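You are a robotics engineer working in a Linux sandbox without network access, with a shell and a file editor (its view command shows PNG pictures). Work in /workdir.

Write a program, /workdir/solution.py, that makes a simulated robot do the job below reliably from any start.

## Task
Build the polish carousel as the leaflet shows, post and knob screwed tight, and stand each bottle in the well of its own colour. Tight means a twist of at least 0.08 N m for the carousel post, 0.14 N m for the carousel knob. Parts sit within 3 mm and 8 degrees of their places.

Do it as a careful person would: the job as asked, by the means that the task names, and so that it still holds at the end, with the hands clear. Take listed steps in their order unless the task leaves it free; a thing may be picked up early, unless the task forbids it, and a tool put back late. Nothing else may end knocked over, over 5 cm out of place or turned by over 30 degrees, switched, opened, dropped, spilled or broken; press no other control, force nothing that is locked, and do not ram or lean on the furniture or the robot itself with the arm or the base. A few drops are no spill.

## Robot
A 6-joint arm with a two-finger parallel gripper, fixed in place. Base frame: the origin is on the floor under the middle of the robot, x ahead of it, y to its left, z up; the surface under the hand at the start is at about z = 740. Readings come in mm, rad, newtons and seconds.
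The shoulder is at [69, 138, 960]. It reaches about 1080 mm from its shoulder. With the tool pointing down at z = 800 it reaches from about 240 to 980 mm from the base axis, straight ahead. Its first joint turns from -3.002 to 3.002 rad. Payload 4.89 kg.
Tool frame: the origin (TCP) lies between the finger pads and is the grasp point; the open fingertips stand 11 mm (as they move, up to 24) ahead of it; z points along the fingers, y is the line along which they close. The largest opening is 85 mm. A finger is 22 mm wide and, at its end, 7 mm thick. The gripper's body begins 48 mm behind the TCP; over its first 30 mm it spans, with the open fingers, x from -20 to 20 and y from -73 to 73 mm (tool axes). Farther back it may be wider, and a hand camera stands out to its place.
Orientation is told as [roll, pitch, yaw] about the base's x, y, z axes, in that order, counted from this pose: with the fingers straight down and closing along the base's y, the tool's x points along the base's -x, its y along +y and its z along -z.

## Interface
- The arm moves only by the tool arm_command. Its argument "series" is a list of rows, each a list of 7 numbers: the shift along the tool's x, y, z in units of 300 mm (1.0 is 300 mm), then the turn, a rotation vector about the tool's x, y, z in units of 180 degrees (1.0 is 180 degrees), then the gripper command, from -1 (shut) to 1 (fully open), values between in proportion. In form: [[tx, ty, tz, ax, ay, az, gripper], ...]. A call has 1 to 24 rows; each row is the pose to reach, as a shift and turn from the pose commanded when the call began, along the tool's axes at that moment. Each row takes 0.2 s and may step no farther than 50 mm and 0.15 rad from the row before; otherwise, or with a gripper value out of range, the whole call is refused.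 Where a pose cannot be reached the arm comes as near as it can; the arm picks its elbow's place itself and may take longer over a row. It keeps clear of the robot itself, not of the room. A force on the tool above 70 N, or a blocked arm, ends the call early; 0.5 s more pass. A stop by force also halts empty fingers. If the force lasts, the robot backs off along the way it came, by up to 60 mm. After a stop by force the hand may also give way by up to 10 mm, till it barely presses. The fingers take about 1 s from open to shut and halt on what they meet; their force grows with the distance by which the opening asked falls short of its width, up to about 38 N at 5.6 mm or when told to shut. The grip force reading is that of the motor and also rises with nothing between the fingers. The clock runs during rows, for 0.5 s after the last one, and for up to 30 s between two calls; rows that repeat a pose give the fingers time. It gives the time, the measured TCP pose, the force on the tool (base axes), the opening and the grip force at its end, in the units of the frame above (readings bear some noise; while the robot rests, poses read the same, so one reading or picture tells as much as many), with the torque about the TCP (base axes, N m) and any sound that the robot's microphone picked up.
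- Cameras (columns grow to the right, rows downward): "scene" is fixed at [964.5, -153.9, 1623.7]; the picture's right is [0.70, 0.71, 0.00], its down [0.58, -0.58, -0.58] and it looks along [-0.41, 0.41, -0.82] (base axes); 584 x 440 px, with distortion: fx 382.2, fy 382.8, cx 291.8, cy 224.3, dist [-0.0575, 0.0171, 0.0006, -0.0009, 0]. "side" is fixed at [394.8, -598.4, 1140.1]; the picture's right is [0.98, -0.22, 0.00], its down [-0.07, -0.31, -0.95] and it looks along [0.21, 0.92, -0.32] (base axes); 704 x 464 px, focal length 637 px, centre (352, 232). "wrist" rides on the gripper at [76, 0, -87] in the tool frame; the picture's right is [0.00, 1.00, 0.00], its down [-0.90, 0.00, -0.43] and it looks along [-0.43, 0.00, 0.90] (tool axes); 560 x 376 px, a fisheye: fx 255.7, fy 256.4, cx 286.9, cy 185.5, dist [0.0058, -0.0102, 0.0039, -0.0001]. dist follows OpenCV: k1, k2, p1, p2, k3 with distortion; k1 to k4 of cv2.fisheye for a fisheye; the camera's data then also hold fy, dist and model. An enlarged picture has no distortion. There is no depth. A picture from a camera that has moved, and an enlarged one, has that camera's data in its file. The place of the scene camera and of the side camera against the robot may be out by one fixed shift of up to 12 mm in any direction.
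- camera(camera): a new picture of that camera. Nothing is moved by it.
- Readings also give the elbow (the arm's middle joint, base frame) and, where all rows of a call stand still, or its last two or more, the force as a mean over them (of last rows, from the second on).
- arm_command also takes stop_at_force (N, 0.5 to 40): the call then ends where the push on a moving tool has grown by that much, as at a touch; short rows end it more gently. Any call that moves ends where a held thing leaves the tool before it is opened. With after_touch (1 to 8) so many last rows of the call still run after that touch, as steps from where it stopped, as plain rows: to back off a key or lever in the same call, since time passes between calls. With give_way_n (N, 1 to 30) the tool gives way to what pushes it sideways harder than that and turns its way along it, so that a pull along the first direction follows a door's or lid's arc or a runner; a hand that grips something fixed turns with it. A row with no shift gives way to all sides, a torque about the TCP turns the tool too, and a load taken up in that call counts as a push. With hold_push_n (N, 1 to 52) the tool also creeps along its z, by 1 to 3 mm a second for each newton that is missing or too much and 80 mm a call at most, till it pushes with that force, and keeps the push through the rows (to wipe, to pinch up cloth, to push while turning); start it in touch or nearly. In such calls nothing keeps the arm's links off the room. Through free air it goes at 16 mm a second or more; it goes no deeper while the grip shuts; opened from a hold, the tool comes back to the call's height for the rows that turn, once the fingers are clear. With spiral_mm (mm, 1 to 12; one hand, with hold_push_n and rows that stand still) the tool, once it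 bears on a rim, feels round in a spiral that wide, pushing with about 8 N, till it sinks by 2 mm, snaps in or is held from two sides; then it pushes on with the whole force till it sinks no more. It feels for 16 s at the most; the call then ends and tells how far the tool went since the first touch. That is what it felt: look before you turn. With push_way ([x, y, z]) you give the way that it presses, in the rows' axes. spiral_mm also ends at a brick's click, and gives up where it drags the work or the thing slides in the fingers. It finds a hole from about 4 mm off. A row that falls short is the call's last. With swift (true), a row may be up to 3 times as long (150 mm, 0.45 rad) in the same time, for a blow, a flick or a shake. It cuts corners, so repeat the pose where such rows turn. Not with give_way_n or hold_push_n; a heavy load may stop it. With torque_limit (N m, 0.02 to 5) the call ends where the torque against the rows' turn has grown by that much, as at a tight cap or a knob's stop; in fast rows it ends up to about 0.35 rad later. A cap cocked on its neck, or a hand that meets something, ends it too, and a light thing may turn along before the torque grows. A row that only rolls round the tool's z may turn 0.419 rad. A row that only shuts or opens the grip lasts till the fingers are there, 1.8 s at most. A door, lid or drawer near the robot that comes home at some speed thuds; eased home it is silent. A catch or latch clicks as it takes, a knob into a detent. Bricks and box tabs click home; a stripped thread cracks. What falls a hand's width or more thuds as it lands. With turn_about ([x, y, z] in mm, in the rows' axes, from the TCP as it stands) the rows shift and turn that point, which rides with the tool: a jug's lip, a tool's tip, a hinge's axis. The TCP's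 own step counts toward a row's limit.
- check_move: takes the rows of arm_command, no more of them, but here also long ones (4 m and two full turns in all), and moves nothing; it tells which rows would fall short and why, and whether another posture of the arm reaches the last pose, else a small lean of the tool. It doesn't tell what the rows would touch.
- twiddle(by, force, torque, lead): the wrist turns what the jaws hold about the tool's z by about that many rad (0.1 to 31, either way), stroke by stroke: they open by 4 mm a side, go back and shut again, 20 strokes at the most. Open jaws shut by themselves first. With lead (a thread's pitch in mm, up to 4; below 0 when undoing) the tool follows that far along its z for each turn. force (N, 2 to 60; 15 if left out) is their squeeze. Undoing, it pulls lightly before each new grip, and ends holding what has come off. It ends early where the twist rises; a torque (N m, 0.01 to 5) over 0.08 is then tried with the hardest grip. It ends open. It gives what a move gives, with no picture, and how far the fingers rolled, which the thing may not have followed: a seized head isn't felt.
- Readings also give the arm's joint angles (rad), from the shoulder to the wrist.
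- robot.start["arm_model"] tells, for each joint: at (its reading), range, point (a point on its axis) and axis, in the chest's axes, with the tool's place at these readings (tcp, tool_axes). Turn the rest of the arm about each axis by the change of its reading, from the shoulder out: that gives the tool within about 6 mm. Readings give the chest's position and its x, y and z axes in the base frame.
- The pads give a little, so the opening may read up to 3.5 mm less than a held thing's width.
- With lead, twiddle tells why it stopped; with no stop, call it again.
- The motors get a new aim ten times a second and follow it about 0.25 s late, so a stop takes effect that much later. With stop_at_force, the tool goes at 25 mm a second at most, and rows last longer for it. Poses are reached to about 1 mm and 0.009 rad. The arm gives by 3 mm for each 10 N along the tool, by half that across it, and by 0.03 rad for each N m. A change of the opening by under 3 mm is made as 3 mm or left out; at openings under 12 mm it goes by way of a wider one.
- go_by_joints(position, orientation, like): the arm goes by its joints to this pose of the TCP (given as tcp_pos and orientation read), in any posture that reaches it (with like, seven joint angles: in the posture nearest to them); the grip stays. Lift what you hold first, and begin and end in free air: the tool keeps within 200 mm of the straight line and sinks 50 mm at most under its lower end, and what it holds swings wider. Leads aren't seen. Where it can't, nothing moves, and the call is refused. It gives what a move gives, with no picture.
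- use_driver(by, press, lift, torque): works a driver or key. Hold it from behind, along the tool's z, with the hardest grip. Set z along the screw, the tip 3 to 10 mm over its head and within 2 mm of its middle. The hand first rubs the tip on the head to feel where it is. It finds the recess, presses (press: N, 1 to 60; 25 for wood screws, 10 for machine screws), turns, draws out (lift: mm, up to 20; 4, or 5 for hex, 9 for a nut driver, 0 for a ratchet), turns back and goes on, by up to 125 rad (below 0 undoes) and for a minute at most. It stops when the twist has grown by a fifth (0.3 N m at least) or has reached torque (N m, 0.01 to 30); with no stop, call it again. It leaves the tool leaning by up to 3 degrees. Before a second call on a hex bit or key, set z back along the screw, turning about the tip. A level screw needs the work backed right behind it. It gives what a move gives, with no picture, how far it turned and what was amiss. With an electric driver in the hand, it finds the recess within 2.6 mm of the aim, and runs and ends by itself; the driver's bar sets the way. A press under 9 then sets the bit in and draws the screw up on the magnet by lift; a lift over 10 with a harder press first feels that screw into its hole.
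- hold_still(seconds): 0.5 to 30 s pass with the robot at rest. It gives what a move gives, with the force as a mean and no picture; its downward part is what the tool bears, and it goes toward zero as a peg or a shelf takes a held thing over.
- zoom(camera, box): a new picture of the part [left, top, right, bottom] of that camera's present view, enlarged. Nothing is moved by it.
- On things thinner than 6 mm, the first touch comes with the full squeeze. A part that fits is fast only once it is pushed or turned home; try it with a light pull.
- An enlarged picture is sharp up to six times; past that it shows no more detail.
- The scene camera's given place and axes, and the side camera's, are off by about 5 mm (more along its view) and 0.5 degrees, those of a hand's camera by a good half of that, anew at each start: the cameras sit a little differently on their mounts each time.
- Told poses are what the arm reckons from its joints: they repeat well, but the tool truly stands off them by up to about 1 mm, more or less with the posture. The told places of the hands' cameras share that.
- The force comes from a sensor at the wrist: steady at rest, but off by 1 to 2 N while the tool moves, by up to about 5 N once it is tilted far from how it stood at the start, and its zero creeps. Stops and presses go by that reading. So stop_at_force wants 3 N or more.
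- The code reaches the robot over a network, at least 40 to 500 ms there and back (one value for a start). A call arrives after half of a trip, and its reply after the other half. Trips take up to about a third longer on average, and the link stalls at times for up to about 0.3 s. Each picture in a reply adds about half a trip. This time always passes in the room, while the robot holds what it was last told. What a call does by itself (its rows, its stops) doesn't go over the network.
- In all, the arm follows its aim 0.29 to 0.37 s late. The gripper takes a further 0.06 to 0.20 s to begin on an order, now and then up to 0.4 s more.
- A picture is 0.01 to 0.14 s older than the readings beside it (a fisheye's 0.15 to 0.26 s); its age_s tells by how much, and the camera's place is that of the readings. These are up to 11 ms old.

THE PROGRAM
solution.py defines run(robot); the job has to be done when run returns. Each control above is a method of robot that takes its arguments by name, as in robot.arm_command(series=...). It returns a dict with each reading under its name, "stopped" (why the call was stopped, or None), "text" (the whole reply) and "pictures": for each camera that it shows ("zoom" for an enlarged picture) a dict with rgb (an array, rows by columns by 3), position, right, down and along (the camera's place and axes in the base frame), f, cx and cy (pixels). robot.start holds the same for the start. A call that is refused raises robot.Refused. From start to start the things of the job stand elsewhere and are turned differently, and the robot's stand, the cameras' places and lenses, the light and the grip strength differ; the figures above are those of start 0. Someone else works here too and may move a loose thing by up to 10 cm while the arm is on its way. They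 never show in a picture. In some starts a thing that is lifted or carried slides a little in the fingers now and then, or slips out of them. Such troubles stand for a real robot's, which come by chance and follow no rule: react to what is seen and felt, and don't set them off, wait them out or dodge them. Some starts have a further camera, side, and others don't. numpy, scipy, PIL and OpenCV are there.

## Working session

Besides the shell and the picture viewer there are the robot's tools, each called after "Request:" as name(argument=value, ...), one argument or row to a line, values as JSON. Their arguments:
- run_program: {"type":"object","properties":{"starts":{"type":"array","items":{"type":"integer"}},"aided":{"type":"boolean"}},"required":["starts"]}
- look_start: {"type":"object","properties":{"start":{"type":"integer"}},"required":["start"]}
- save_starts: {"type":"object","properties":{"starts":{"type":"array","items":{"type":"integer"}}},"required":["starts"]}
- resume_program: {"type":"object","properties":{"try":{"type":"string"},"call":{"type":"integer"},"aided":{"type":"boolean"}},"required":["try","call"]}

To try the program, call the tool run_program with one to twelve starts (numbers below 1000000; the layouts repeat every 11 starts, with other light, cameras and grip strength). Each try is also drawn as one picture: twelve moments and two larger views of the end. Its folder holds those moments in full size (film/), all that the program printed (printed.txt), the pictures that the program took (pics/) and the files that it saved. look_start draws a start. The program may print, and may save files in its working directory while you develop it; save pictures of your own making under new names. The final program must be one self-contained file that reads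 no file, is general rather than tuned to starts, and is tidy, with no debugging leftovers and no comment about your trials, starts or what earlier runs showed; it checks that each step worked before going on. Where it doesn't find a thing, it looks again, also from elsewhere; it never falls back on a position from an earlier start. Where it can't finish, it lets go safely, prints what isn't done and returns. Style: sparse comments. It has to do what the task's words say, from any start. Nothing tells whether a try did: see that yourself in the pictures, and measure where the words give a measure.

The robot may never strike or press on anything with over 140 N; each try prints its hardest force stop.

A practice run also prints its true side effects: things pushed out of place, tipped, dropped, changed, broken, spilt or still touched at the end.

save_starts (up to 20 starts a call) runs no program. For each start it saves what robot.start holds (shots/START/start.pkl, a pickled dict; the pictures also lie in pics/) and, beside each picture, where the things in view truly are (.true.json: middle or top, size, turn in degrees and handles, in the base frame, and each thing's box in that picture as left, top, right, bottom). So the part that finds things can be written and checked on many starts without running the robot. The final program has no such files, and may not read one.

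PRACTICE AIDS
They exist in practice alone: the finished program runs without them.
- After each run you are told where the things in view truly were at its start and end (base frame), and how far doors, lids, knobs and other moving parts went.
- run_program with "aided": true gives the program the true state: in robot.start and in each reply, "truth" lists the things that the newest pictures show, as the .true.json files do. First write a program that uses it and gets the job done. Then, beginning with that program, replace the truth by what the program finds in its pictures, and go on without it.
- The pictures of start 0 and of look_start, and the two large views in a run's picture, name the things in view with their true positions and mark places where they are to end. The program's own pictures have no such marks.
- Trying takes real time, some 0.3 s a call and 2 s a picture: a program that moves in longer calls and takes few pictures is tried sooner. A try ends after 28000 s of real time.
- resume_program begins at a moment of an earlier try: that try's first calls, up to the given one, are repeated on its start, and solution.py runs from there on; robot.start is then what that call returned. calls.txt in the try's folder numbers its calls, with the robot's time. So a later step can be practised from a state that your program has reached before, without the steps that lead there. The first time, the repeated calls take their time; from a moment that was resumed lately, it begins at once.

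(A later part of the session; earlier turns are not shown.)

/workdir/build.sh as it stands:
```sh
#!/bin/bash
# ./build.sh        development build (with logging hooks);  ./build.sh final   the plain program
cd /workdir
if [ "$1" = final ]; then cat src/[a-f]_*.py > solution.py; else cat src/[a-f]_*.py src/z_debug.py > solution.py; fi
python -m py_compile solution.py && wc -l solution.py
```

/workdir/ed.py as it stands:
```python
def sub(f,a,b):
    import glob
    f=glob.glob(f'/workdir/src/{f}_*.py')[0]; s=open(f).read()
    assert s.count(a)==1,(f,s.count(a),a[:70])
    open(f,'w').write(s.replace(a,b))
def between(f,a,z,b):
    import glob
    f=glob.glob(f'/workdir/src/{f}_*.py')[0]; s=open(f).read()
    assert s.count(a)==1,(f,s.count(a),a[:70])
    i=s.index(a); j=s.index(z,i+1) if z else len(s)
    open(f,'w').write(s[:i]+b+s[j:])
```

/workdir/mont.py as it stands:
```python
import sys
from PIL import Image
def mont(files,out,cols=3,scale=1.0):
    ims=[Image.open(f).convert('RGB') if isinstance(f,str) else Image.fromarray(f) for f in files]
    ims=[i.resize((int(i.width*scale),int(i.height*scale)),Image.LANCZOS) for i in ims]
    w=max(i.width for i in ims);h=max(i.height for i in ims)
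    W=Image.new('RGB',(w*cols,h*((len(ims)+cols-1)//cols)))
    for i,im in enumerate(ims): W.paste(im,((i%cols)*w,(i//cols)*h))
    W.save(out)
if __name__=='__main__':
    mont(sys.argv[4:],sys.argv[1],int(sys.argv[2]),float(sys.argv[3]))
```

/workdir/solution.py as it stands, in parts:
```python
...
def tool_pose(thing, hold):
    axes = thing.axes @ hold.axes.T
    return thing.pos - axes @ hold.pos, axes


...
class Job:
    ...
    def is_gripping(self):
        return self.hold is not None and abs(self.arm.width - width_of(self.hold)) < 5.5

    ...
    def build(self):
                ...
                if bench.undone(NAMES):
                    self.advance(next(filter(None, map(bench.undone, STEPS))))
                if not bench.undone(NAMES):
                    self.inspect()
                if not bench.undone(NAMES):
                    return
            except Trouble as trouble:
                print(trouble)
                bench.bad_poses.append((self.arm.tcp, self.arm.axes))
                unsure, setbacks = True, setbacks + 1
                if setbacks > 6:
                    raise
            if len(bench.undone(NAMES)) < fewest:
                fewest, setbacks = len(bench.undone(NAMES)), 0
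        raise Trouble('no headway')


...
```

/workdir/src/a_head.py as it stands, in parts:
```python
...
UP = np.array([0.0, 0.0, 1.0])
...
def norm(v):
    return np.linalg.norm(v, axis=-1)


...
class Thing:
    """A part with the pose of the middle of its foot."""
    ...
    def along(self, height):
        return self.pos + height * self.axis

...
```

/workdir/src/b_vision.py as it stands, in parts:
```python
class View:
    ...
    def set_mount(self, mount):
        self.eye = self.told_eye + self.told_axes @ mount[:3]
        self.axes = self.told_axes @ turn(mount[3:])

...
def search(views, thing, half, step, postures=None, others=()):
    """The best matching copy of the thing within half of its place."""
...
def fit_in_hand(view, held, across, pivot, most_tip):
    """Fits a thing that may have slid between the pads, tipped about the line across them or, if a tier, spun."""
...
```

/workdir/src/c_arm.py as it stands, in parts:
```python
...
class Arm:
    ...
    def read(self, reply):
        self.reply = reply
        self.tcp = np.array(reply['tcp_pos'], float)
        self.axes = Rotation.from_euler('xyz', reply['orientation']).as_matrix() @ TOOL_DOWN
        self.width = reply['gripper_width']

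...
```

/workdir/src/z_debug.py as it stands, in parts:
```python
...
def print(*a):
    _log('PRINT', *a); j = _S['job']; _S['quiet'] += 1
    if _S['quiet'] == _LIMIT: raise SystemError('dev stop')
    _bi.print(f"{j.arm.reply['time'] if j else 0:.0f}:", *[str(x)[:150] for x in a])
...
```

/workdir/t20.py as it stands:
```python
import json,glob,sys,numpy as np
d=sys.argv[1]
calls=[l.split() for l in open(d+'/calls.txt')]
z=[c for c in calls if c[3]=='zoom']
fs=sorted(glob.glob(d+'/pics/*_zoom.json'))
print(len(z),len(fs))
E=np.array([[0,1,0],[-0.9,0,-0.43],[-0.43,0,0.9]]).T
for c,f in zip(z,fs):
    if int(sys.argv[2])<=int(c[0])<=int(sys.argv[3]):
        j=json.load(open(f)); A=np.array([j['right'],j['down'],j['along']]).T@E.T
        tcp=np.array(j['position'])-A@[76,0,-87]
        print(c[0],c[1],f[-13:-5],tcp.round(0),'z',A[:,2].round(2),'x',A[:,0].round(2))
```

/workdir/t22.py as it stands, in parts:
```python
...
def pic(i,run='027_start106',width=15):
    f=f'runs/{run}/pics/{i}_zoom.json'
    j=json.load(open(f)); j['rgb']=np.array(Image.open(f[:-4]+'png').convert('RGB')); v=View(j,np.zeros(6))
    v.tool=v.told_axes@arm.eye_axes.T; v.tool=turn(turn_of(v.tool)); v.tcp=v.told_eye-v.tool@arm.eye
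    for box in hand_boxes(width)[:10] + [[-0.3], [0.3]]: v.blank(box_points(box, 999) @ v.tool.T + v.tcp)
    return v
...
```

```bash
cd /workdir && cat > t23.py <<'E'
import re,glob,sys,numpy as np
n=0
for f in sorted(glob.glob('runs/%s/log.txt'%sys.argv[1])):
    L=open(f).read().split('\n'); name=None; first=False
    for i,l in enumerate(L):
        if ' took ' in l: name=re.search(r'took (.*) width',l).group(1); w0=re.search(r'width ([\d.]+)',l).group(1); first=True
        m=re.search(r'held v (\d+) ([-\d.]+) slid \[(.*?)\] tipped \[(.*?)\] w ([\d.]+)',l)
        if m and first:
            first=False; n+=1
            s=np.array(m[3].split(),float); t=np.array(m[4].split(),float)
            nxt=next((k for k in range(i+1,len(L)) if ' took ' in L[k]),len(L))
            low=[re.search(r'lowered ([-\d.]+)',x)[1] for x in L[i:nxt] if 'lowered' in x]
            if np.linalg.norm(s)>2.8 or np.linalg.norm(t)>.05 or abs(float(w0)-float(m[5]))>.6 or len(low)>2:
                print(f[5:16],name,'v',m[1],m[2],s,t[1],'w',w0,m[5],'low',' '.join(low))
print(n)
E
python t23.py '0[12][0-9]_*' | tail -70
```

```text
017_start22 green v 71 0.77 [-0.6  0.1  4.4] 0.04 w 16.5 16.5 low -2.6
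017_start22 black v 157 0.56 [ 0.9 -0.1 -3. ] 0.003 w 17.1 17.1 low 9.4 3.5 3.7 10.1 10.6 2.7 3.2 1.7
017_start3/ blue v 71 0.72 [ 0.3 -0.1 -1.6] -0.009 w 17.2 17.2 low 2.5 2.9 8.9 1.4
018_start34 green v 60 0.69 [-0.1  0.2  2.9] 0.001 w 16.7 16.4 low 0.3
018_start34 beige v 128 0.71 [0.3 0.1 0.5] -0.001 w 17.3 16.7 low 0.3
018_start37 teal v 83 0.76 [-0.5  0.1  2.9] 0.006 w 16.6 16.6 low -2.2
018_start37 small tier v 105 0.79 [0.6 0.1 5.2] -0.003 w 26.3 25.9 low -0.7
018_start40 black sleeve v 100 0.72 [0.1 0.2 0.4] -0.002 w 22.9 22.0 low -0.5
021_start43 post v 64 0.64 [ 1.1 -0.   0.8] -0.0 w 14.0 14.0 low 4.7 5.7 4.5 4.7 4.2 5.8 4.4 5.6 4.5 4.6 4.2 4.5 3.1 3.0
021_start47 yellow v 120 0.33 [ 2.   0.  -0.7] 0.322 w 17.2 16.8 low -6.1
021_start49 blue v 88 0.63 [-0.1 -0.1  4.4] -0.0 w 16.5 15.8 low 1.1
022_start52 blue v 65 0.59 [2.2 0.2 6.2] 0.001 w 16.4 16.4 low -0.1
022_start56 post v 22 0.68 [-0.2  0.3 -0.1] -0.002 w 14.0 14.0 low 6.3 6.0 6.3 0.1
022_start57 post v 22 0.76 [-0.1  0.1  0.3] -0.002 w 14.1 14.1 low 5.9 5.0 5.2 -0.2
022_start57 orange v 89 0.76 [ 0.  -0.1  4.4] 0.002 w 16.8 16.5 low -1.7
022_start58 post v 22 0.74 [ 0.  -0.2  0.1] 0.0 w 14.1 14.1 low 6.0 6.2 5.9 -0.2
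022_start60 post v 22 0.8 [-0.2 -0.2 -0. ] -0.001 w 14.0 14.0 low 6.5 6.2 5.6 0.2
022_start60 blue v 63 0.65 [-0.  -0.1  3. ] 0.0 w 16.8 16.3 low 0.6
024_start55 large tier v 34 0.78 [-0.1 -0.5  1. ] 0.009 w 26.8 26.0 low -0.6
024_start55 green v 71 0.65 [-0.9 -0.   4.4] 0.001 w 16.8 16.8 low 2.3
024_start62 green v 72 0.63 [-0.3  0.1  4. ] 0.0 w 16.6 16.3 low -1.3
024_start63 blue v 65 0.61 [2.2 0.4 6.2] 0.001 w 16.8 16.8 low 0.7
024_start64 large tier v 55 0.72 [ 0.1 -0.   0.7] 0.01 w 27.6 26.8 low -0.5
024_start64 red v 60 0.6 [-0.2 -0.1  4.3] 0.0 w 16.4 15.9 low -1.1
024_start64 grey v 146 0.58 [1.4 0.4 3.4] 0.001 w 16.8 16.4 low 0.0
024_start65 purple v 45 0.57 [ 0.  -0.   3.1] -0.001 w 16.9 16.4 low -0.2
024_start65 pink v 50 0.66 [-0.2 -0.   2.8] -0.0 w 16.9 16.4 low 0.0
025_start67 red v 249 0.71 [2.6 0.1 2. ] -0.001 w 16.3 16.3 low -0.3
025_start67 teal v 268 0.68 [5.  0.3 3.6] -0.001 w 16.1 15.6 low -1.5
025_start67 blue v 282 0.67 [2.6 0.4 2.1] -0.002 w 16.3 16.3 low 0.1
025_start68 yellow v 84 0.58 [-0.2  0.   5.9] -0.001 w 16.3 16.3 low 0.6
025_start68 blue v 90 0.48 [-0.   0.   2.7] -0.08 w 16.3 16.3 low 5.0 4.4
025_start69 red v 154 0.59 [-0.1 -0.1  2.9] 0.0 w 16.7 16.4 low 1.3
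025_start69 yellow v 169 0.79 [ 3.3 -0.1 -0.2] -0.197 w 16.4 16.0 low -1.7
025_start69 white v 259 0.53 [ 0.2 -0.1  3.3] -0.001 w 16.7 16.4 low 1.8
025_start69 beige v 274 0.89 [-2.7 -0.1  1.7] -0.001 w 14.8 14.8 low 3.4
025_start69 brown v 284 0.82 [-2.4 -0.   1.7] -0.001 w 16.4 16.4 low 0.8
025_start72 large tier v 30 0.73 [ 0.3 -0.3 -0.1] 0.004 w 26.5 25.8 low -0.1
025_start72 red v 49 0.66 [-0.4 -0.1  5.4] 0.001 w 16.7 16.0 low -1.7
026_start68 green v 187 0.66 [ 0.  -0.   2.9] 0.0 w 16.8 16.8 low -2.7
026_start71 red v 54 0.58 [ 0.1 -0.1  3.2] 0.0 w 16.8 16.3 low 0.1
026_start71 purple v 87 0.6 [ 0.2 -0.1  3.3] 0.0 w 16.8 16.3 low -0.2
026_start71 small tier v 153 0.77 [ 1.2 -0.2  0.6] -0.002 w 28.1 27.6 low -0.2
026_start71 beige v 244 0.7 [4.  0.  4.4] -0.003 w 16.1 15.6 low -0.1
026_start75 white v 317 0.54 [-0.8 -0.1  4.3] 0.002 w 16.8 16.8 low -3.2
026_start76 red v 110 0.71 [-0.4 -0.2  3. ] 0.001 w 16.8 16.8 low -2.5
026_start77 green v 112 0.62 [-0.8  0.2  4.4] 0.003 w 16.7 16.7 low 2.1
026_start77 blue v 155 0.64 [0.3 0.2 2.8] 0.0 w 16.7 16.7 low -3.0
026_start77 blue v 162 0.64 [-0.4  0.1  3.8] 0.001 w 16.7 16.5 low -0.2
026_start77 beige v 237 0.68 [-0.2 -0.1  2.9] -0.001 w 16.7 16.5 low 0.7
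026_start77 brown v 316 0.62 [0.2 0.1 0.4] -0.002 w 17.3 16.7 low 0.7
922
```

```bash
cd /workdir && cat > t24.py <<'E'
from t22 import *
import t22
for i in (316,333,203,212,221,228,236,270,273):
    v=pic(i); v.set_mount(np.array([0,-1.2,0,0,0,0.])); held=Thing('green',v.tcp-64*UP); pivot=v.tcp-14*UP
    t0=time.time(); t=fit_in_hand(v,held,v.tool[:,1],pivot,.36)
    print(i,round(t.score,2),'grip pt',((t.along(50)-v.tcp)@v.tool).round(1),'foot',((t.pos-v.tcp)@v.tool).round(1),round(time.time()-t0,2))
E
python t24.py; ls t*.py; grep -l fit_in_hand t*.py
```

```text
316 0.48 grip pt [ 0.   0.1 14. ] foot [ 0.1  0.6 64. ] 0.19
333 0.42 grip pt [-0.1  0.1 13.9] foot [-0.2  0.3 63.9] 0.2
203 0.39 grip pt [ 0.4 -0.1 27.9] foot [ 0.6 -0.2 77.9] 0.2
212 0.39 grip pt [ 0.4 -0.  27.9] foot [ 0.7 -0.2 77.9] 0.22
221 0.38 grip pt [ 0.4 -0.1 27.8] foot [ 0.6 -0.2 77.8] 0.2
228 0.41 grip pt [ 0.4 -0.1 27.9] foot [ 0.7 -0.2 77.9] 0.21
236 0.39 grip pt [ 0.4 -0.1 27.8] foot [ 0.7 -0.2 77.8] 0.22
270 0.33 grip pt [ 0.3 -0.1 27.7] foot [ 0.6 -0.2 77.7] 0.2
273 0.59 grip pt [ 0.2  0.1 27.8] foot [ 0.3  0.2 77.8] 0.23
t1.py
t10.py
t11.py
t12.py
t13.py
t14.py
t15.py
t16.py
t17.py
t18.py
t19.py
t2.py
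t20.py
t21.py
t22.py
t23.py
t24.py
t3.py
t4.py
t5.py
t6.py
t7.py
t8.py
t9.py
t24.py
t9.py
```

```bash
cd /workdir && python - <<'E'
from ed import *
sub('f',"""                bench.bad_poses.append((self.arm.tcp, self.arm.axes))
""","""                bench.bad_poses.append((self.arm.tcp, self.arm.axes))
                if self.is_gripping():
                    bench.bad_poses.append(tool_pose(self.taken_from, self.first_hold))
""")
E
./build.sh final; awk 'length>120' solution.py | wc -l
```

```text
1520 solution.py
0
```

Request:
run_program(
  starts=[107,108,109,110,111,112,113],
)

```text
start 107: the program ran to its end; ended at 1339 s after 482 calls; force stops 0; side effects: none; picture: runs/029_start107/film.png
truly, at the start (base frame, mm): red lacquer middle [537.0, 477.0, 780.0], turned 29.0 degrees; orange lacquer middle [768.0, 583.0, 774.0], turned -115.0 degrees; yellow lacquer middle [519.0, 614.0, 780.0], turned -47.0 degrees; green lacquer middle [404.0, 615.0, 780.0], turned 32.0 degrees; teal lacquer middle [461.0, 708.0, 780.0], turned 152.0 degrees; blue lacquer middle [627.0, 743.0, 774.0], turned 37.0 degrees; purple lacquer middle [394.0, 516.0, 780.0], turned -168.0 degrees; pink lacquer middle [475.0, 787.0, 774.0], turned 171.0 degrees; large tier middle [562.0, 78.0, 761.0], turned -90.0 degrees; white lacquer middle [601.0, 616.0, 780.0], turned 97.0 degrees; beige lacquer middle [449.0, 418.0, 780.0], turned -98.0 degrees; brown lacquer middle [347.0, 351.0, 780.0], turned 82.0 degrees; grey lacquer middle [550.0, 762.0, 774.0], turned -11.0 degrees; black lacquer middle [625.0, 477.0, 780.0], turned -67.0 degrees; small tier middle [373.0, 118.0, 761.0], turned 7.0 degrees; pink sleeve middle [390.0, 390.0, 772.0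], turned -90.0 degrees
truly, at the end (base frame, mm): red lacquer middle [488.0, 340.0, 807.0], turned 38.0 degrees; orange lacquer middle [511.0, 285.0, 807.0], turned -143.0 degrees; yellow lacquer middle [566.0, 261.0, 807.0], turned -35.0 degrees; green lacquer middle [620.0, 285.0, 807.0], turned -7.0 degrees; teal lacquer middle [643.0, 340.0, 807.0], turned 133.0 degrees; blue lacquer middle [621.0, 395.0, 807.0], turned -63.0 degrees; purple lacquer middle [565.0, 418.0, 807.0], turned -167.0 degrees; pink lacquer middle [510.0, 395.0, 807.0], turned 132.0 degrees; large tier middle [565.0, 340.0, 783.0], turned -90.0 degrees; white lacquer middle [526.0, 339.0, 889.0], turned 57.0 degrees; beige lacquer middle [555.0, 301.0, 889.0], turned -57.0 degrees; brown lacquer middle [599.0, 318.0, 889.0], turned -157.0 degrees; grey lacquer middle [597.0, 366.0, 889.0], turned 69.0 degrees; black lacquer middle [552.0, 378.0, 889.0], turned 14.0 degrees; small tier middle [565.0, 340.0, 865.0], turned -88.0 degrees; pink sleeve middle [565.0, 340.0, 824.0], turned -88.0 degrees
stopped in row 7: the held thing left the tool; the commanded pose is now the measured one
stopped in row 5: the held thing left the tool; the commanded pose is now the measured one
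the carousel is built, post and knob are tight, and all bottles stand in their wells

start 108: the program ran to its end; ended at 1132 s after 439 calls; force stops 0; side effects: none; picture: runs/029_start108/film.png
truly, at the start (base frame, mm): red lacquer middle [587.0, 443.0, 780.0], turned -74.0 degrees; orange lacquer middle [711.0, 478.0, 780.0], turned 109.0 degrees; yellow lacquer middle [465.0, 545.0, 780.0], turned -174.0 degrees; green lacquer middle [642.0, 561.0, 780.0], turned 89.0 degrees; teal lacquer middle [562.0, 647.0, 780.0], turned -38.0 degrees; blue lacquer middle [621.0, 700.0, 774.0], turned -97.0 degrees; purple lacquer middle [487.0, 480.0, 780.0], turned 153.0 degrees; pink lacquer middle [414.0, 713.0, 774.0], turned 44.0 degrees; large tier middle [612.0, 28.0, 761.0], turned -90.0 degrees; white lacquer middle [538.0, 715.0, 774.0], turned -74.0 degrees; beige lacquer middle [552.0, 390.0, 780.0], turned 11.0 degrees; brown lacquer middle [398.0, 358.0, 780.0], turned -22.0 degrees; grey lacquer middle [660.0, 611.0, 780.0], turned -157.0 degrees; black lacquer middle [644.0, 398.0, 780.0], turned -88.0 degrees; small tier middle [418.0, -9.0, 761.0], turned 101.0 degrees; pink sleeve middle [444.0, 240.0, 772.0], turned -179.0 degrees
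truly, at the end (base frame, mm): red lacquer middle [537.0, 289.0, 807.0], turned -64.0 degrees; orange lacquer middle [561.0, 235.0, 807.0], turned -172.0 degrees; yellow lacquer middle [616.0, 212.0, 807.0], turned -175.0 degrees; green lacquer middle [671.0, 236.0, 807.0], turned 59.0 degrees; teal lacquer middle [694.0, 292.0, 807.0], turned -49.0 degrees; blue lacquer middle [669.0, 346.0, 807.0], turned -128.0 degrees; purple lacquer middle [614.0, 369.0, 807.0], turned 133.0 degrees; pink lacquer middle [559.0, 345.0, 807.0], turned 4.0 degrees; large tier middle [615.0, 290.0, 783.0], turned -89.0 degrees; white lacquer middle [575.0, 288.0, 889.0], turned -124.0 degrees; beige lacquer middle [605.0, 252.0, 889.0], turned 81.0 degrees; brown lacquer middle [649.0, 269.0, 889.0], turned 99.0 degrees; grey lacquer middle [645.0, 315.0, 889.0], turned 23.0 degrees; black lacquer middle [601.0, 327.0, 889.0], turned -18.0 degrees; small tier middle [615.0, 290.0, 865.0], turned -87.0 degrees; pink sleeve middle [615.0, 290.0, 824.0], turned 159.0 degrees
the carousel is built, post and knob are tight, and all bottles stand in their wells

start 109: the program ran to its end; ended at 1274 s after 447 calls; force stops 0; side effects: none; picture: runs/029_start109/film.png
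truly, at the start (base frame, mm): red lacquer middle [717.0, 484.0, 780.0], turned -5.0 degrees; orange lacquer middle [794.0, 537.0, 780.0], turned 20.0 degrees; yellow lacquer middle [565.0, 629.0, 780.0], turned 37.0 degrees; green lacquer middle [589.0, 750.0, 774.0], turned 133.0 degrees; teal lacquer middle [756.0, 685.0, 780.0], turned 160.0 degrees; blue lacquer middle [733.0, 757.0, 774.0], turned 9.0 degrees; purple lacquer middle [484.0, 461.0, 780.0], turned -158.0 degrees; pink lacquer middle [687.0, 622.0, 780.0], turned 170.0 degrees; large tier middle [712.0, 78.0, 761.0], turned -90.0 degrees; white lacquer middle [788.0, 615.0, 780.0], turned 19.0 degrees; beige lacquer middle [653.0, 471.0, 780.0], turned -70.0 degrees; brown lacquer middle [554.0, 542.0, 780.0], turned -151.0 degrees; grey lacquer middle [501.0, 699.0, 780.0], turned -136.0 degrees; black lacquer middle [775.0, 477.0, 780.0], turned -67.0 degrees; small tier middle [519.0, 62.0, 761.0], turned -151.0 degrees; pink sleeve middle [533.0, 490.0, 772.0], turned -147.0 degrees
truly, at the end (base frame, mm): red lacquer middle [637.0, 341.0, 807.0], turned -6.0 degrees; orange lacquer middle [660.0, 285.0, 807.0], turned 18.0 degrees; yellow lacquer middle [714.0, 261.0, 807.0], turned -43.0 degrees; green lacquer middle [770.0, 284.0, 807.0], turned 143.0 degrees; teal lacquer middle [793.0, 340.0, 807.0], turned -130.0 degrees; blue lacquer middle [771.0, 395.0, 807.0], turned -81.0 degrees; purple lacquer middle [716.0, 419.0, 807.0], turned -147.0 degrees; pink lacquer middle [660.0, 396.0, 807.0], turned 139.0 degrees; large tier middle [715.0, 340.0, 783.0], turned -90.0 degrees; white lacquer middle [676.0, 341.0, 889.0], turned -11.0 degrees; beige lacquer middle [702.0, 303.0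, 889.0], turned 19.0 degrees; brown lacquer middle [747.0, 316.0, 889.0], turned 149.0 degrees; grey lacquer middle [748.0, 362.0, 889.0], turned 34.0 degrees; black lacquer middle [704.0, 378.0, 889.0], turned 3.0 degrees; small tier middle [715.0, 340.0, 865.0], turned -92.0 degrees; pink sleeve middle [715.0, 340.0, 824.0], turned -167.0 degrees
the hand met something on its way to the large tier
the carousel is built, post and knob are tight, and all bottles stand in their wells

start 110: the program ran to its end; ended at 1313 s after 495 calls; force stops 0; side effects: none; picture: runs/029_start110/film.png
truly, at the start (base frame, mm): red lacquer middle [527.0, 160.0, 780.0], turned -127.0 degrees; orange lacquer middle [768.0, 116.0, 780.0], turned -93.0 degrees; yellow lacquer middle [499.0, 692.0, 774.0], turned -91.0 degrees; green lacquer middle [550.0, 652.0, 755.0], turned 150.0 degrees; teal lacquer middle [597.0, 695.0, 774.0], turned 25.0 degrees; blue lacquer middle [737.0, 678.0, 754.0], turned 1.0 degrees; purple lacquer middle [496.0, 432.0, 780.0], turned 66.0 degrees; pink lacquer middle [481.0, 530.0, 780.0], turned 136.0 degrees; large tier middle [662.0, -22.0, 761.0], turned -90.0 degrees; white lacquer middle [677.0, 604.0, 780.0], turned -97.0 degrees; beige lacquer middle [536.0, 254.0, 780.0], turned 100.0 degrees; brown lacquer middle [647.0, 443.0, 780.0], turned -91.0 degrees; grey lacquer middle [712.0, 511.0, 780.0], turned -11.0 degrees; black lacquer middle [668.0, 396.0, 780.0], turned -7.0 degrees; small tier middle [476.0, 29.0, 761.0], turned 96.0 degrees; pink sleeve middle [496.0, 322.0, 772.0], turned 77.0 degrees
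truly, at the end (base frame, mm): red lacquer middle [588.0, 241.0, 807.0], turned -127.0 degrees; orange lacquer middle [609.0, 185.0, 807.0], turned -16.0 degrees; yellow lacquer middle [664.0, 161.0, 807.0], turned -150.0 degrees; green lacquer middle [720.0, 183.0, 807.0], turned -161.0 degrees; teal lacquer middle [744.0, 239.0, 807.0], turned 26.0 degrees; blue lacquer middle [721.0, 295.0, 807.0], turned 15.0 degrees; purple lacquer middle [666.0, 318.0, 807.0], turned 77.0 degrees; pink lacquer middle [611.0, 296.0, 807.0], turned 105.0 degrees; large tier middle [665.0, 240.0, 783.0], turned -91.0 degrees; white lacquer middle [625.0, 241.0, 889.0], turned -138.0 degrees; beige lacquer middle [652.0, 202.0, 889.0], turned 160.0 degrees; brown lacquer middle [697.0, 216.0, 889.0], turned -141.0 degrees; grey lacquer middle [698.0, 263.0, 889.0], turned 179.0 degrees; black lacquer middle [653.0, 278.0, 889.0], turned 23.0 degrees; small tier middle [665.0, 240.0, 865.0], turned -91.0 degrees; pink sleeve middle [665.0, 240.0, 824.0], turned 126.0 degrees
the carousel is built, post and knob are tight, and all bottles stand in their wells

start 111: the program ran to its end; ended at 951 s after 337 calls; force stops 0; side effects: carousel post on the floor; picture: runs/029_start111/film.png
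truly, at the start (base frame, mm): red lacquer middle [394.0, 369.0, 780.0], turned -70.0 degrees; orange lacquer middle [586.0, 640.0, 780.0], turned -62.0 degrees; yellow lacquer middle [587.0, 880.0, 774.0], turned 118.0 degrees; green lacquer middle [434.0, 733.0, 780.0], turned 68.0 degrees; teal lacquer middle [365.0, 772.0, 780.0], turned -13.0 degrees; blue lacquer middle [469.0, 876.0, 754.0], turned 0.0 degrees; purple lacquer middle [322.0, 606.0, 780.0], turned -109.0 degrees; pink lacquer middle [374.0, 712.0, 780.0], turned -154.0 degrees; large tier middle [512.0, 178.0, 761.0], turned -90.0 degrees; white lacquer middle [548.0, 796.0, 780.0], turned -118.0 degrees; beige lacquer middle [425.0, 551.0, 780.0], turned -42.0 degrees; brown lacquer middle [474.0, 630.0, 780.0], turned -84.0 degrees; grey lacquer middle [345.0, 881.0, 774.0], turned -4.0 degrees; black lacquer middle [572.0, 548.0, 780.0], turned -91.0 degrees; small tier middle [321.0, 175.0, 761.0], turned -162.0 degrees; pink sleeve middle [339.0, 461.0, 772.0], turned -179.0 degrees
truly, at the end (base frame, mm): red lacquer middle [394.0, 369.0, 780.0], turned -70.0 degrees; orange lacquer middle [586.0, 640.0, 780.0], turned -62.0 degrees; yellow lacquer middle [587.0, 880.0, 774.0], turned 118.0 degrees; green lacquer middle [434.0, 733.0, 780.0], turned 68.0 degrees; teal lacquer middle [365.0, 772.0, 780.0], turned -13.0 degrees; blue lacquer middle [469.0, 876.0, 754.0], turned 0.0 degrees; purple lacquer middle [322.0, 606.0, 780.0], turned -109.0 degrees; pink lacquer middle [374.0, 712.0, 780.0], turned -154.0 degrees; large tier middle [512.0, 178.0, 761.0], turned -90.0 degrees; white lacquer middle [548.0, 796.0, 780.0], turned -118.0 degrees; beige lacquer middle [425.0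, 551.0, 780.0], turned -42.0 degrees; brown lacquer middle [474.0, 630.0, 780.0], turned -84.0 degrees; grey lacquer middle [345.0, 881.0, 774.0], turned -4.0 degrees; black lacquer middle [572.0, 548.0, 780.0], turned -91.0 degrees; small tier middle [321.0, 175.0, 761.0], turned -162.0 degrees; pink sleeve middle [339.0, 461.0, 772.0], turned -179.0 degrees
stopped in row 4: the held thing left the tool; the commanded pose is now the measured one
the post is not to be seen
the post is not where it was
the post is not where it was
the post is not where it was
the post is not where it was
the post is not where it was
the post is not where it was
stopped: the post is not where it was; not done: post, large tier, red bottle, orange bottle, yellow bottle, green bottle, teal bottle, blue bottle, purple bottle, pink bottle, pink sleeve, small tier, black sleeve, knob, white bottle, beige bottle, brown bottle, grey bottle, black bottle

start 112: the program ran to its end; ended at 1194 s after 408 calls; force stops 0; side effects: none; picture: runs/029_start112/film.png
truly, at the start (base frame, mm): red lacquer middle [547.0, 377.0, 780.0], turned -115.0 degrees; orange lacquer middle [687.0, 580.0, 774.0], turned -160.0 degrees; yellow lacquer middle [443.0, 654.0, 774.0], turned 14.0 degrees; green lacquer middle [522.0, 683.0, 774.0], turned -152.0 degrees; teal lacquer middle [598.0, 646.0, 774.0], turned -76.0 degrees; blue lacquer middle [387.0, 646.0, 774.0], turned -121.0 degrees; purple lacquer middle [335.0, 369.0, 780.0], turned 68.0 degrees; pink lacquer middle [553.0, 517.0, 780.0], turned -50.0 degrees; large tier middle [562.0, -22.0, 761.0], turned -90.0 degrees; white lacquer middle [600.0, 572.0, 780.0], turned 3.0 degrees; beige lacquer middle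 [438.0, 346.0, 780.0], turned -122.0 degrees; brown lacquer middle [377.0, 441.0, 780.0], turned -70.0 degrees; grey lacquer middle [392.0, 529.0, 780.0], turned 174.0 degrees; black lacquer middle [601.0, 382.0, 780.0], turned -157.0 degrees; small tier middle [363.0, -67.0, 761.0], turned 167.0 degrees; pink sleeve middle [456.0, 161.0, 772.0], turned 167.0 degrees
truly, at the end (base frame, mm): red lacquer middle [488.0, 241.0, 807.0], turned -118.0 degrees; orange lacquer middle [510.0, 186.0, 807.0], turned -81.0 degrees; yellow lacquer middle [564.0, 163.0, 807.0], turned -77.0 degrees; green lacquer middle [620.0, 184.0, 807.0], turned 168.0 degrees; teal lacquer middle [643.0, 239.0, 807.0], turned -86.0 degrees; blue lacquer middle [621.0, 294.0, 807.0], turned -159.0 degrees; purple lacquer middle [566.0, 318.0, 807.0], turned 68.0 degrees; pink lacquer middle [511.0, 296.0, 807.0], turned -80.0 degrees; large tier middle [565.0, 240.0, 783.0], turned -91.0 degrees; white lacquer middle [526.0, 241.0, 889.0], turned -37.0 degrees; beige lacquer middle [552.0, 203.0, 889.0], turned -83.0 degrees; brown lacquer middle [597.0, 216.0, 889.0], turned -130.0 degrees; grey lacquer middle [598.0, 263.0, 889.0], turned -11.0 degrees; black lacquer middle [553.0, 279.0, 889.0], turned 114.0 degrees; small tier middle [565.0, 240.0, 865.0], turned -91.0 degrees; pink sleeve middle [565.0, 240.0, 824.0], turned 137.0 degrees
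the carousel is built, post and knob are tight, and all bottles stand in their wells

start 113: the program ran to its end; ended at 1205 s after 479 calls; force stops 0; side effects: none; picture: runs/029_start113/film.png
truly, at the start (base frame, mm): red lacquer middle [534.0, 492.0, 780.0], turned -132.0 degrees; orange lacquer middle [621.0, 504.0, 780.0], turned 156.0 degrees; yellow lacquer middle [532.0, 773.0, 774.0], turned 110.0 degrees; green lacquer middle [467.0, 665.0, 780.0], turned -82.0 degrees; teal lacquer middle [442.0, 794.0, 774.0], turned -24.0 degrees; blue lacquer middle [639.0, 756.0, 774.0], turned -145.0 degrees; purple lacquer middle [453.0, 543.0, 780.0], turned -16.0 degrees; pink lacquer middle [390.0, 623.0, 780.0], turned 18.0 degrees; large tier middle [562.0, 78.0, 761.0], turned -90.0 degrees; white lacquer middle [350.0, 778.0, 774.0], turned 134.0 degrees; beige lacquer middle [457.0, 413.0, 780.0], turned 131.0 degrees; brown lacquer middle [547.0, 543.0, 780.0], turned -91.0 degrees; grey lacquer middle [562.0, 683.0, 780.0], turned -39.0 degrees; black lacquer middle [612.0, 445.0, 780.0], turned -40.0 degrees; small tier middle [367.0, 52.0, 761.0], turned -109.0 degrees; pink sleeve middle [452.0, 270.0, 772.0], turned -77.0 degrees
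truly, at the end (base frame, mm): red lacquer middle [488.0, 343.0, 807.0], turned -133.0 degrees; orange lacquer middle [509.0, 287.0, 807.0], turned -156.0 degrees; yellow lacquer middle [563.0, 262.0, 807.0], turned 150.0 degrees; green lacquer middle [619.0, 283.0, 807.0], turned -124.0 degrees; teal lacquer middle [644.0, 338.0, 807.0], turned -54.0 degrees; blue lacquer middle [622.0, 393.0, 807.0], turned 42.0 degrees; purple lacquer middle [568.0, 418.0, 807.0], turned -17.0 degrees; pink lacquer middle [512.0, 397.0, 807.0], turned -22.0 degrees; large tier middle [565.0, 340.0, 783.0], turned -92.0 degrees; white lacquer middle [526.0, 342.0, 889.0], turned 74.0 degrees; beige lacquer middle [551.0, 303.0, 889.0], turned -157.0 degrees; brown lacquer middle [597.0, 315.0, 889.0], turned -153.0 degrees; grey lacquer middle [599.0, 362.0, 889.0], turned -68.0 degrees; black lacquer middle [555.0, 379.0, 889.0], turned -160.0 degrees; small tier middle [565.0, 340.0, 865.0], turned -93.0 degrees; pink sleeve middle [565.0, 340.0, 824.0], turned -99.0 degrees
stopped in row 4: the held thing left the tool; the commanded pose is now the measured one
the carousel is built, post and knob are tight, and all bottles stand in their wells
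```

```bash
cd /workdir; sed -n 36,56p runs/029_start111/calls.txt | awk '{printf "%s %s %s; ", $1,$2,substr($4,1,3)}'; echo; python t20.py runs/029_start111 36 60; ls runs/029_start111/film
```

```text
36 118.6 arm; 37 118.8 zoo; 38 124.6 arm; 39 126.5 arm; 40 126.6 zoo; 41 133.1 arm; 42 133.2 zoo; 43 135.2 arm; 44 138.4 arm; 45 138.6 zoo; 46 140.6 arm; 47 142.4 arm; 48 143.6 hol; 49 144.7 hol; 50 146.4 arm; 51 148.0 arm; 52 150.3 arm; 53 155.0 arm; 54 155.2 zoo; 55 158.6 arm; 56 158.7 zoo; 
147 147
37 118.8 047_zoom [502. 210. 858.] z [ 0. -0. -1.] x [ 0.32 -0.94  0.  ]
40 126.6 051_zoom [526. 145. 857.] z [ 0.  0. -1.] x [-0.36  0.93  0.  ]
42 133.2 053_zoom [331. 353. 982.] z [-0. -0. -1.] x [-0.77 -0.64  0.  ]
45 138.6 057_zoom [331. 354. 889.] z [-0. -0. -1.] x [-0.77 -0.64  0.  ]
54 155.2 068_zoom [ 519.    0. 1058.] z [-0. -0. -1.] x [-1. -0.  0.]
56 158.7 071_zoom [ 368.   80. 1058.] z [-0. -0. -1.] x [-1. -0.  0.]
58 162.1 073_zoom [ 519.  159. 1058.] z [-0. -0. -1.] x [-1. -0.  0.]
60 165.4 075_zoom [ 369.  239. 1058.] z [-0. -0. -1.] x [-1. -0.  0.]
00_0s.png
01_55s.png
02_75s.png
03_126s.png
04_159s.png
05_224s.png
06_295s.png
07_393s.png
08_527s.png
09_639s.png
10_811s.png
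11_951s.png
```

View /workdir/runs/029_start111/film.png

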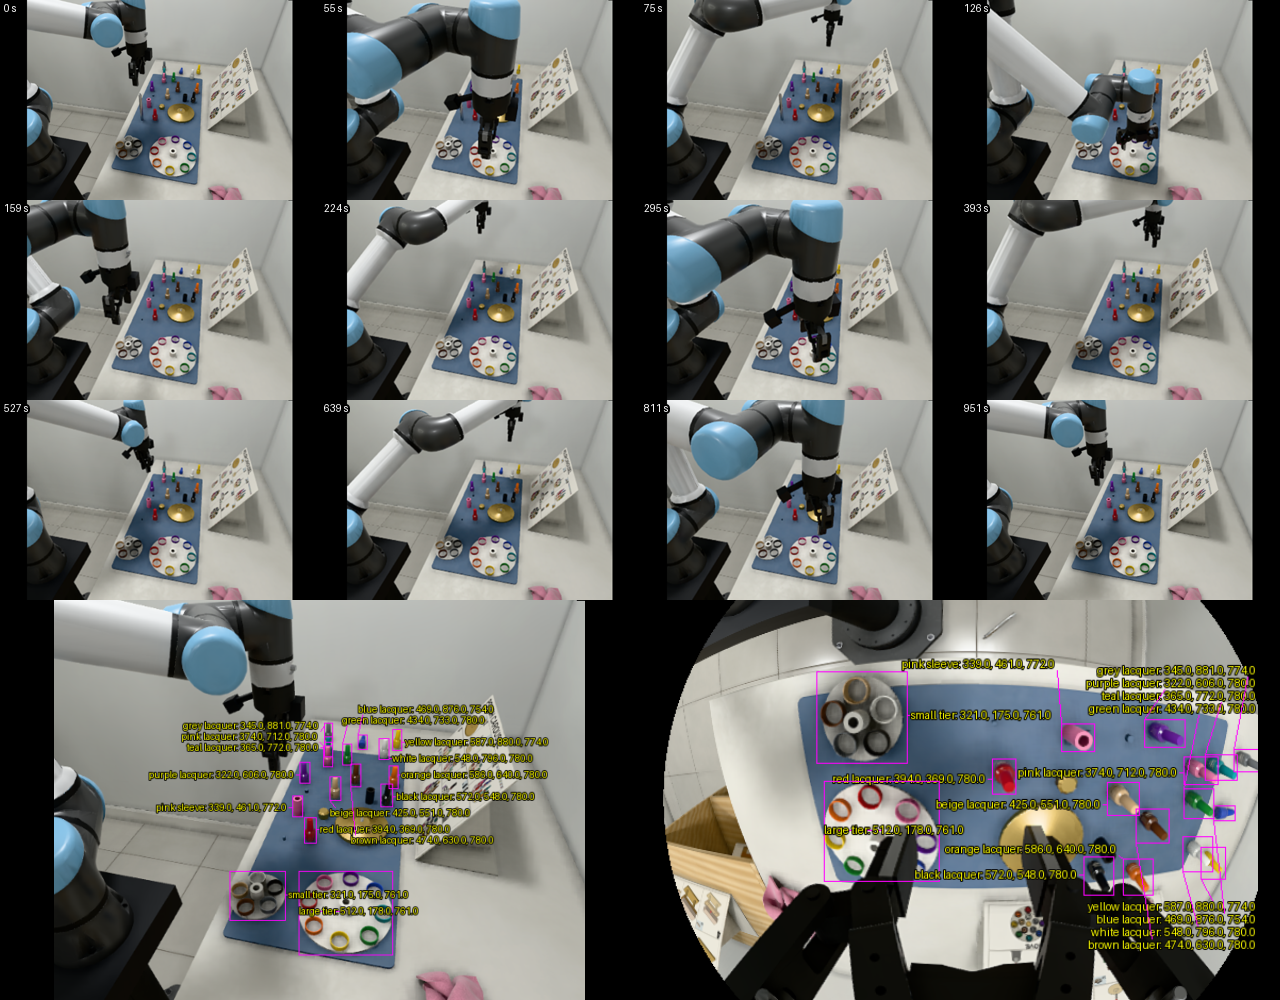

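```bash
cd /workdir && grep -n "hold_still\|twiddle" runs/029_start109/calls.txt | cut -d: -f2 | tr '\n' ';'; echo; python t20.py runs/029_start109 58 130; sed -n 60,85p runs/029_start109/calls.txt | awk '{printf "%s %s %s; ", $1,$2,substr($4,1,3)}'
```

```text
56 216.9 s twiddle;57 218.2 s hold_still;60 255.2 s twiddle;61 256.6 s hold_still;74 283.0 s hold_still;343 937.7 s twiddle;344 939.1 s hold_still;347 993.8 s twiddle;348 995.2 s hold_still;351 1057.3 s twiddle;352 1058.7 s hold_still;444 1265.5 s hold_still;
146 146
58 218.6 074_zoom [714. 339. 912.] z [ 0.01 -0.   -1.  ] x [-0.96  0.26 -0.01]
62 256.9 079_zoom [714. 339. 910.] z [-0.  0. -1.] x [-0.98 -0.19  0.  ]
67 267.2 084_zoom [705. 299. 969.] z [ 0.64  0.   -0.77] x [-0.77 -0.   -0.64]
69 270.4 087_zoom [706. 379. 969.] z [ 0.64 -0.   -0.77] x [-0.77  0.01 -0.64]
71 276.3 089_zoom [702.  77. 871.] z [ 0.64  0.   -0.76] x [-0.76  0.01 -0.64]
79 293.0 098_zoom [ 718.  -98. 1057.] z [ 0.  0. -1.] x [-1.  0. -0.]
81 297.0 100_zoom [ 567.  -20. 1057.] z [-0. -0. -1.] x [-1.  0.  0.]
83 300.7 103_zoom [ 717.   61. 1058.] z [-0. -0. -1.] x [-1.  0.  0.]
85 304.4 105_zoom [ 566.  140. 1058.] z [-0. -0. -1.] x [-1.  0.  0.]
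87 308.2 107_zoom [ 717.  220. 1058.] z [-0. -0. -1.] x [-1.  0.  0.]
89 312.0 109_zoom [ 566.  299. 1058.] z [-0. -0. -1.] x [-1.  0.  0.]
91 315.9 111_zoom [ 715.  379. 1058.] z [-0. -0. -1.] x [-1.  0.  0.]
93 319.8 114_zoom [ 565.  457. 1058.] z [-0. -0. -1.] x [-1.  0.  0.]
95 323.5 116_zoom [ 709.  534. 1058.] z [-0. -0. -1.] x [-1.  0.  0.]
97 327.2 118_zoom [ 564.  617. 1058.] z [-0. -0. -1.] x [-1.  0.  0.]
99 330.4 120_zoom [ 636.  613. 1058.] z [-0. -0. -1.] x [-1.  0.  0.]
101 334.3 122_zoom [ 517.  703. 1058.] z [-0. -0. -1.] x [-1.  0.  0.]
104 371.6 126_zoom [714. 299. 970.] z [ 0.63  0.11 -0.76] x [-0.75 -0.13 -0.64]
106 374.9 128_zoom [700. 376. 969.] z [ 0.63  0.11 -0.76] x [-0.75 -0.13 -0.64]
108 379.9 130_zoom [657. 143. 870.] z [ 0.63  0.11 -0.76] x [-0.75 -0.13 -0.64]
111 386.1 134_zoom [658. 144. 775.] z [ 0.63  0.11 -0.77] x [-0.76 -0.12 -0.64]
114 393.1 137_zoom [707. 338. 984.] z [ 0.63  0.11 -0.76] x [-0.75 -0.13 -0.64]
115 395.4 138_zoom [707. 338. 984.] z [ 0.63  0.11 -0.76] x [-0.75 -0.13 -0.64]
124 420.2 148_zoom [708. 337. 972.] z [ 0.63  0.11 -0.76] x [-0.75 -0.13 -0.64]
126 427.6 150_zoom [716. 483. 902.] z [-0.  0. -1.] x [-0.76 -0.64  0.  ]
129 433.5 154_zoom [716. 482. 807.] z [-0.  0. -1.] x [-0.76 -0.64  0.  ]
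60 255.2 twi; 61 256.6 hol; 62 256.9 zoo; 63 258.8 arm; 64 260.9 arm; 65 263.2 arm; 66 266.8 arm; 67 267.2 zoo; 68 270.1 arm; 69 270.4 zoo; 70 275.9 arm; 71 276.3 zoo; 72 278.5 arm; 73 281.6 arm; 74 283.0 hol; 75 284.8 arm; 76 287.0 arm; 77 288.7 arm; 78 292.5 arm; 79 293.0 zoo; 80 296.6 arm; 81 297.0 zoo; 82 300.4 arm; 83 300.7 zoo; 84 304.1 arm; 85 304.4 zoo; 
```

```bash
cd /workdir && python - <<'E'
from dev import *
from PIL import Image
fs=sorted(glob.glob('runs/029_start109/pics/*_zoom.png')); print([f[-12:-9] for f in fs[:24]])
mont([np.array(Image.open(f).convert('RGB')) for f in fs if int(f[-12:-9]) in (89,103,130,134) or f in (fs[1],fs[3])],'pics/v.png',3,.7)
E
ls runs/029_start109/film
```

```text
['002', '005', '007', '010', '012', '016', '020', '022', '025', '027', '030', '032', '035', '037', '040', '042', '045', '047', '051', '055', '058', '061', '065', '066']
00_0s.png
01_55s.png
02_80s.png
03_138s.png
04_217s.png
05_300s.png
06_430s.png
07_531s.png
08_666s.png
09_823s.png
10_1057s.png
11_1274s.png
```

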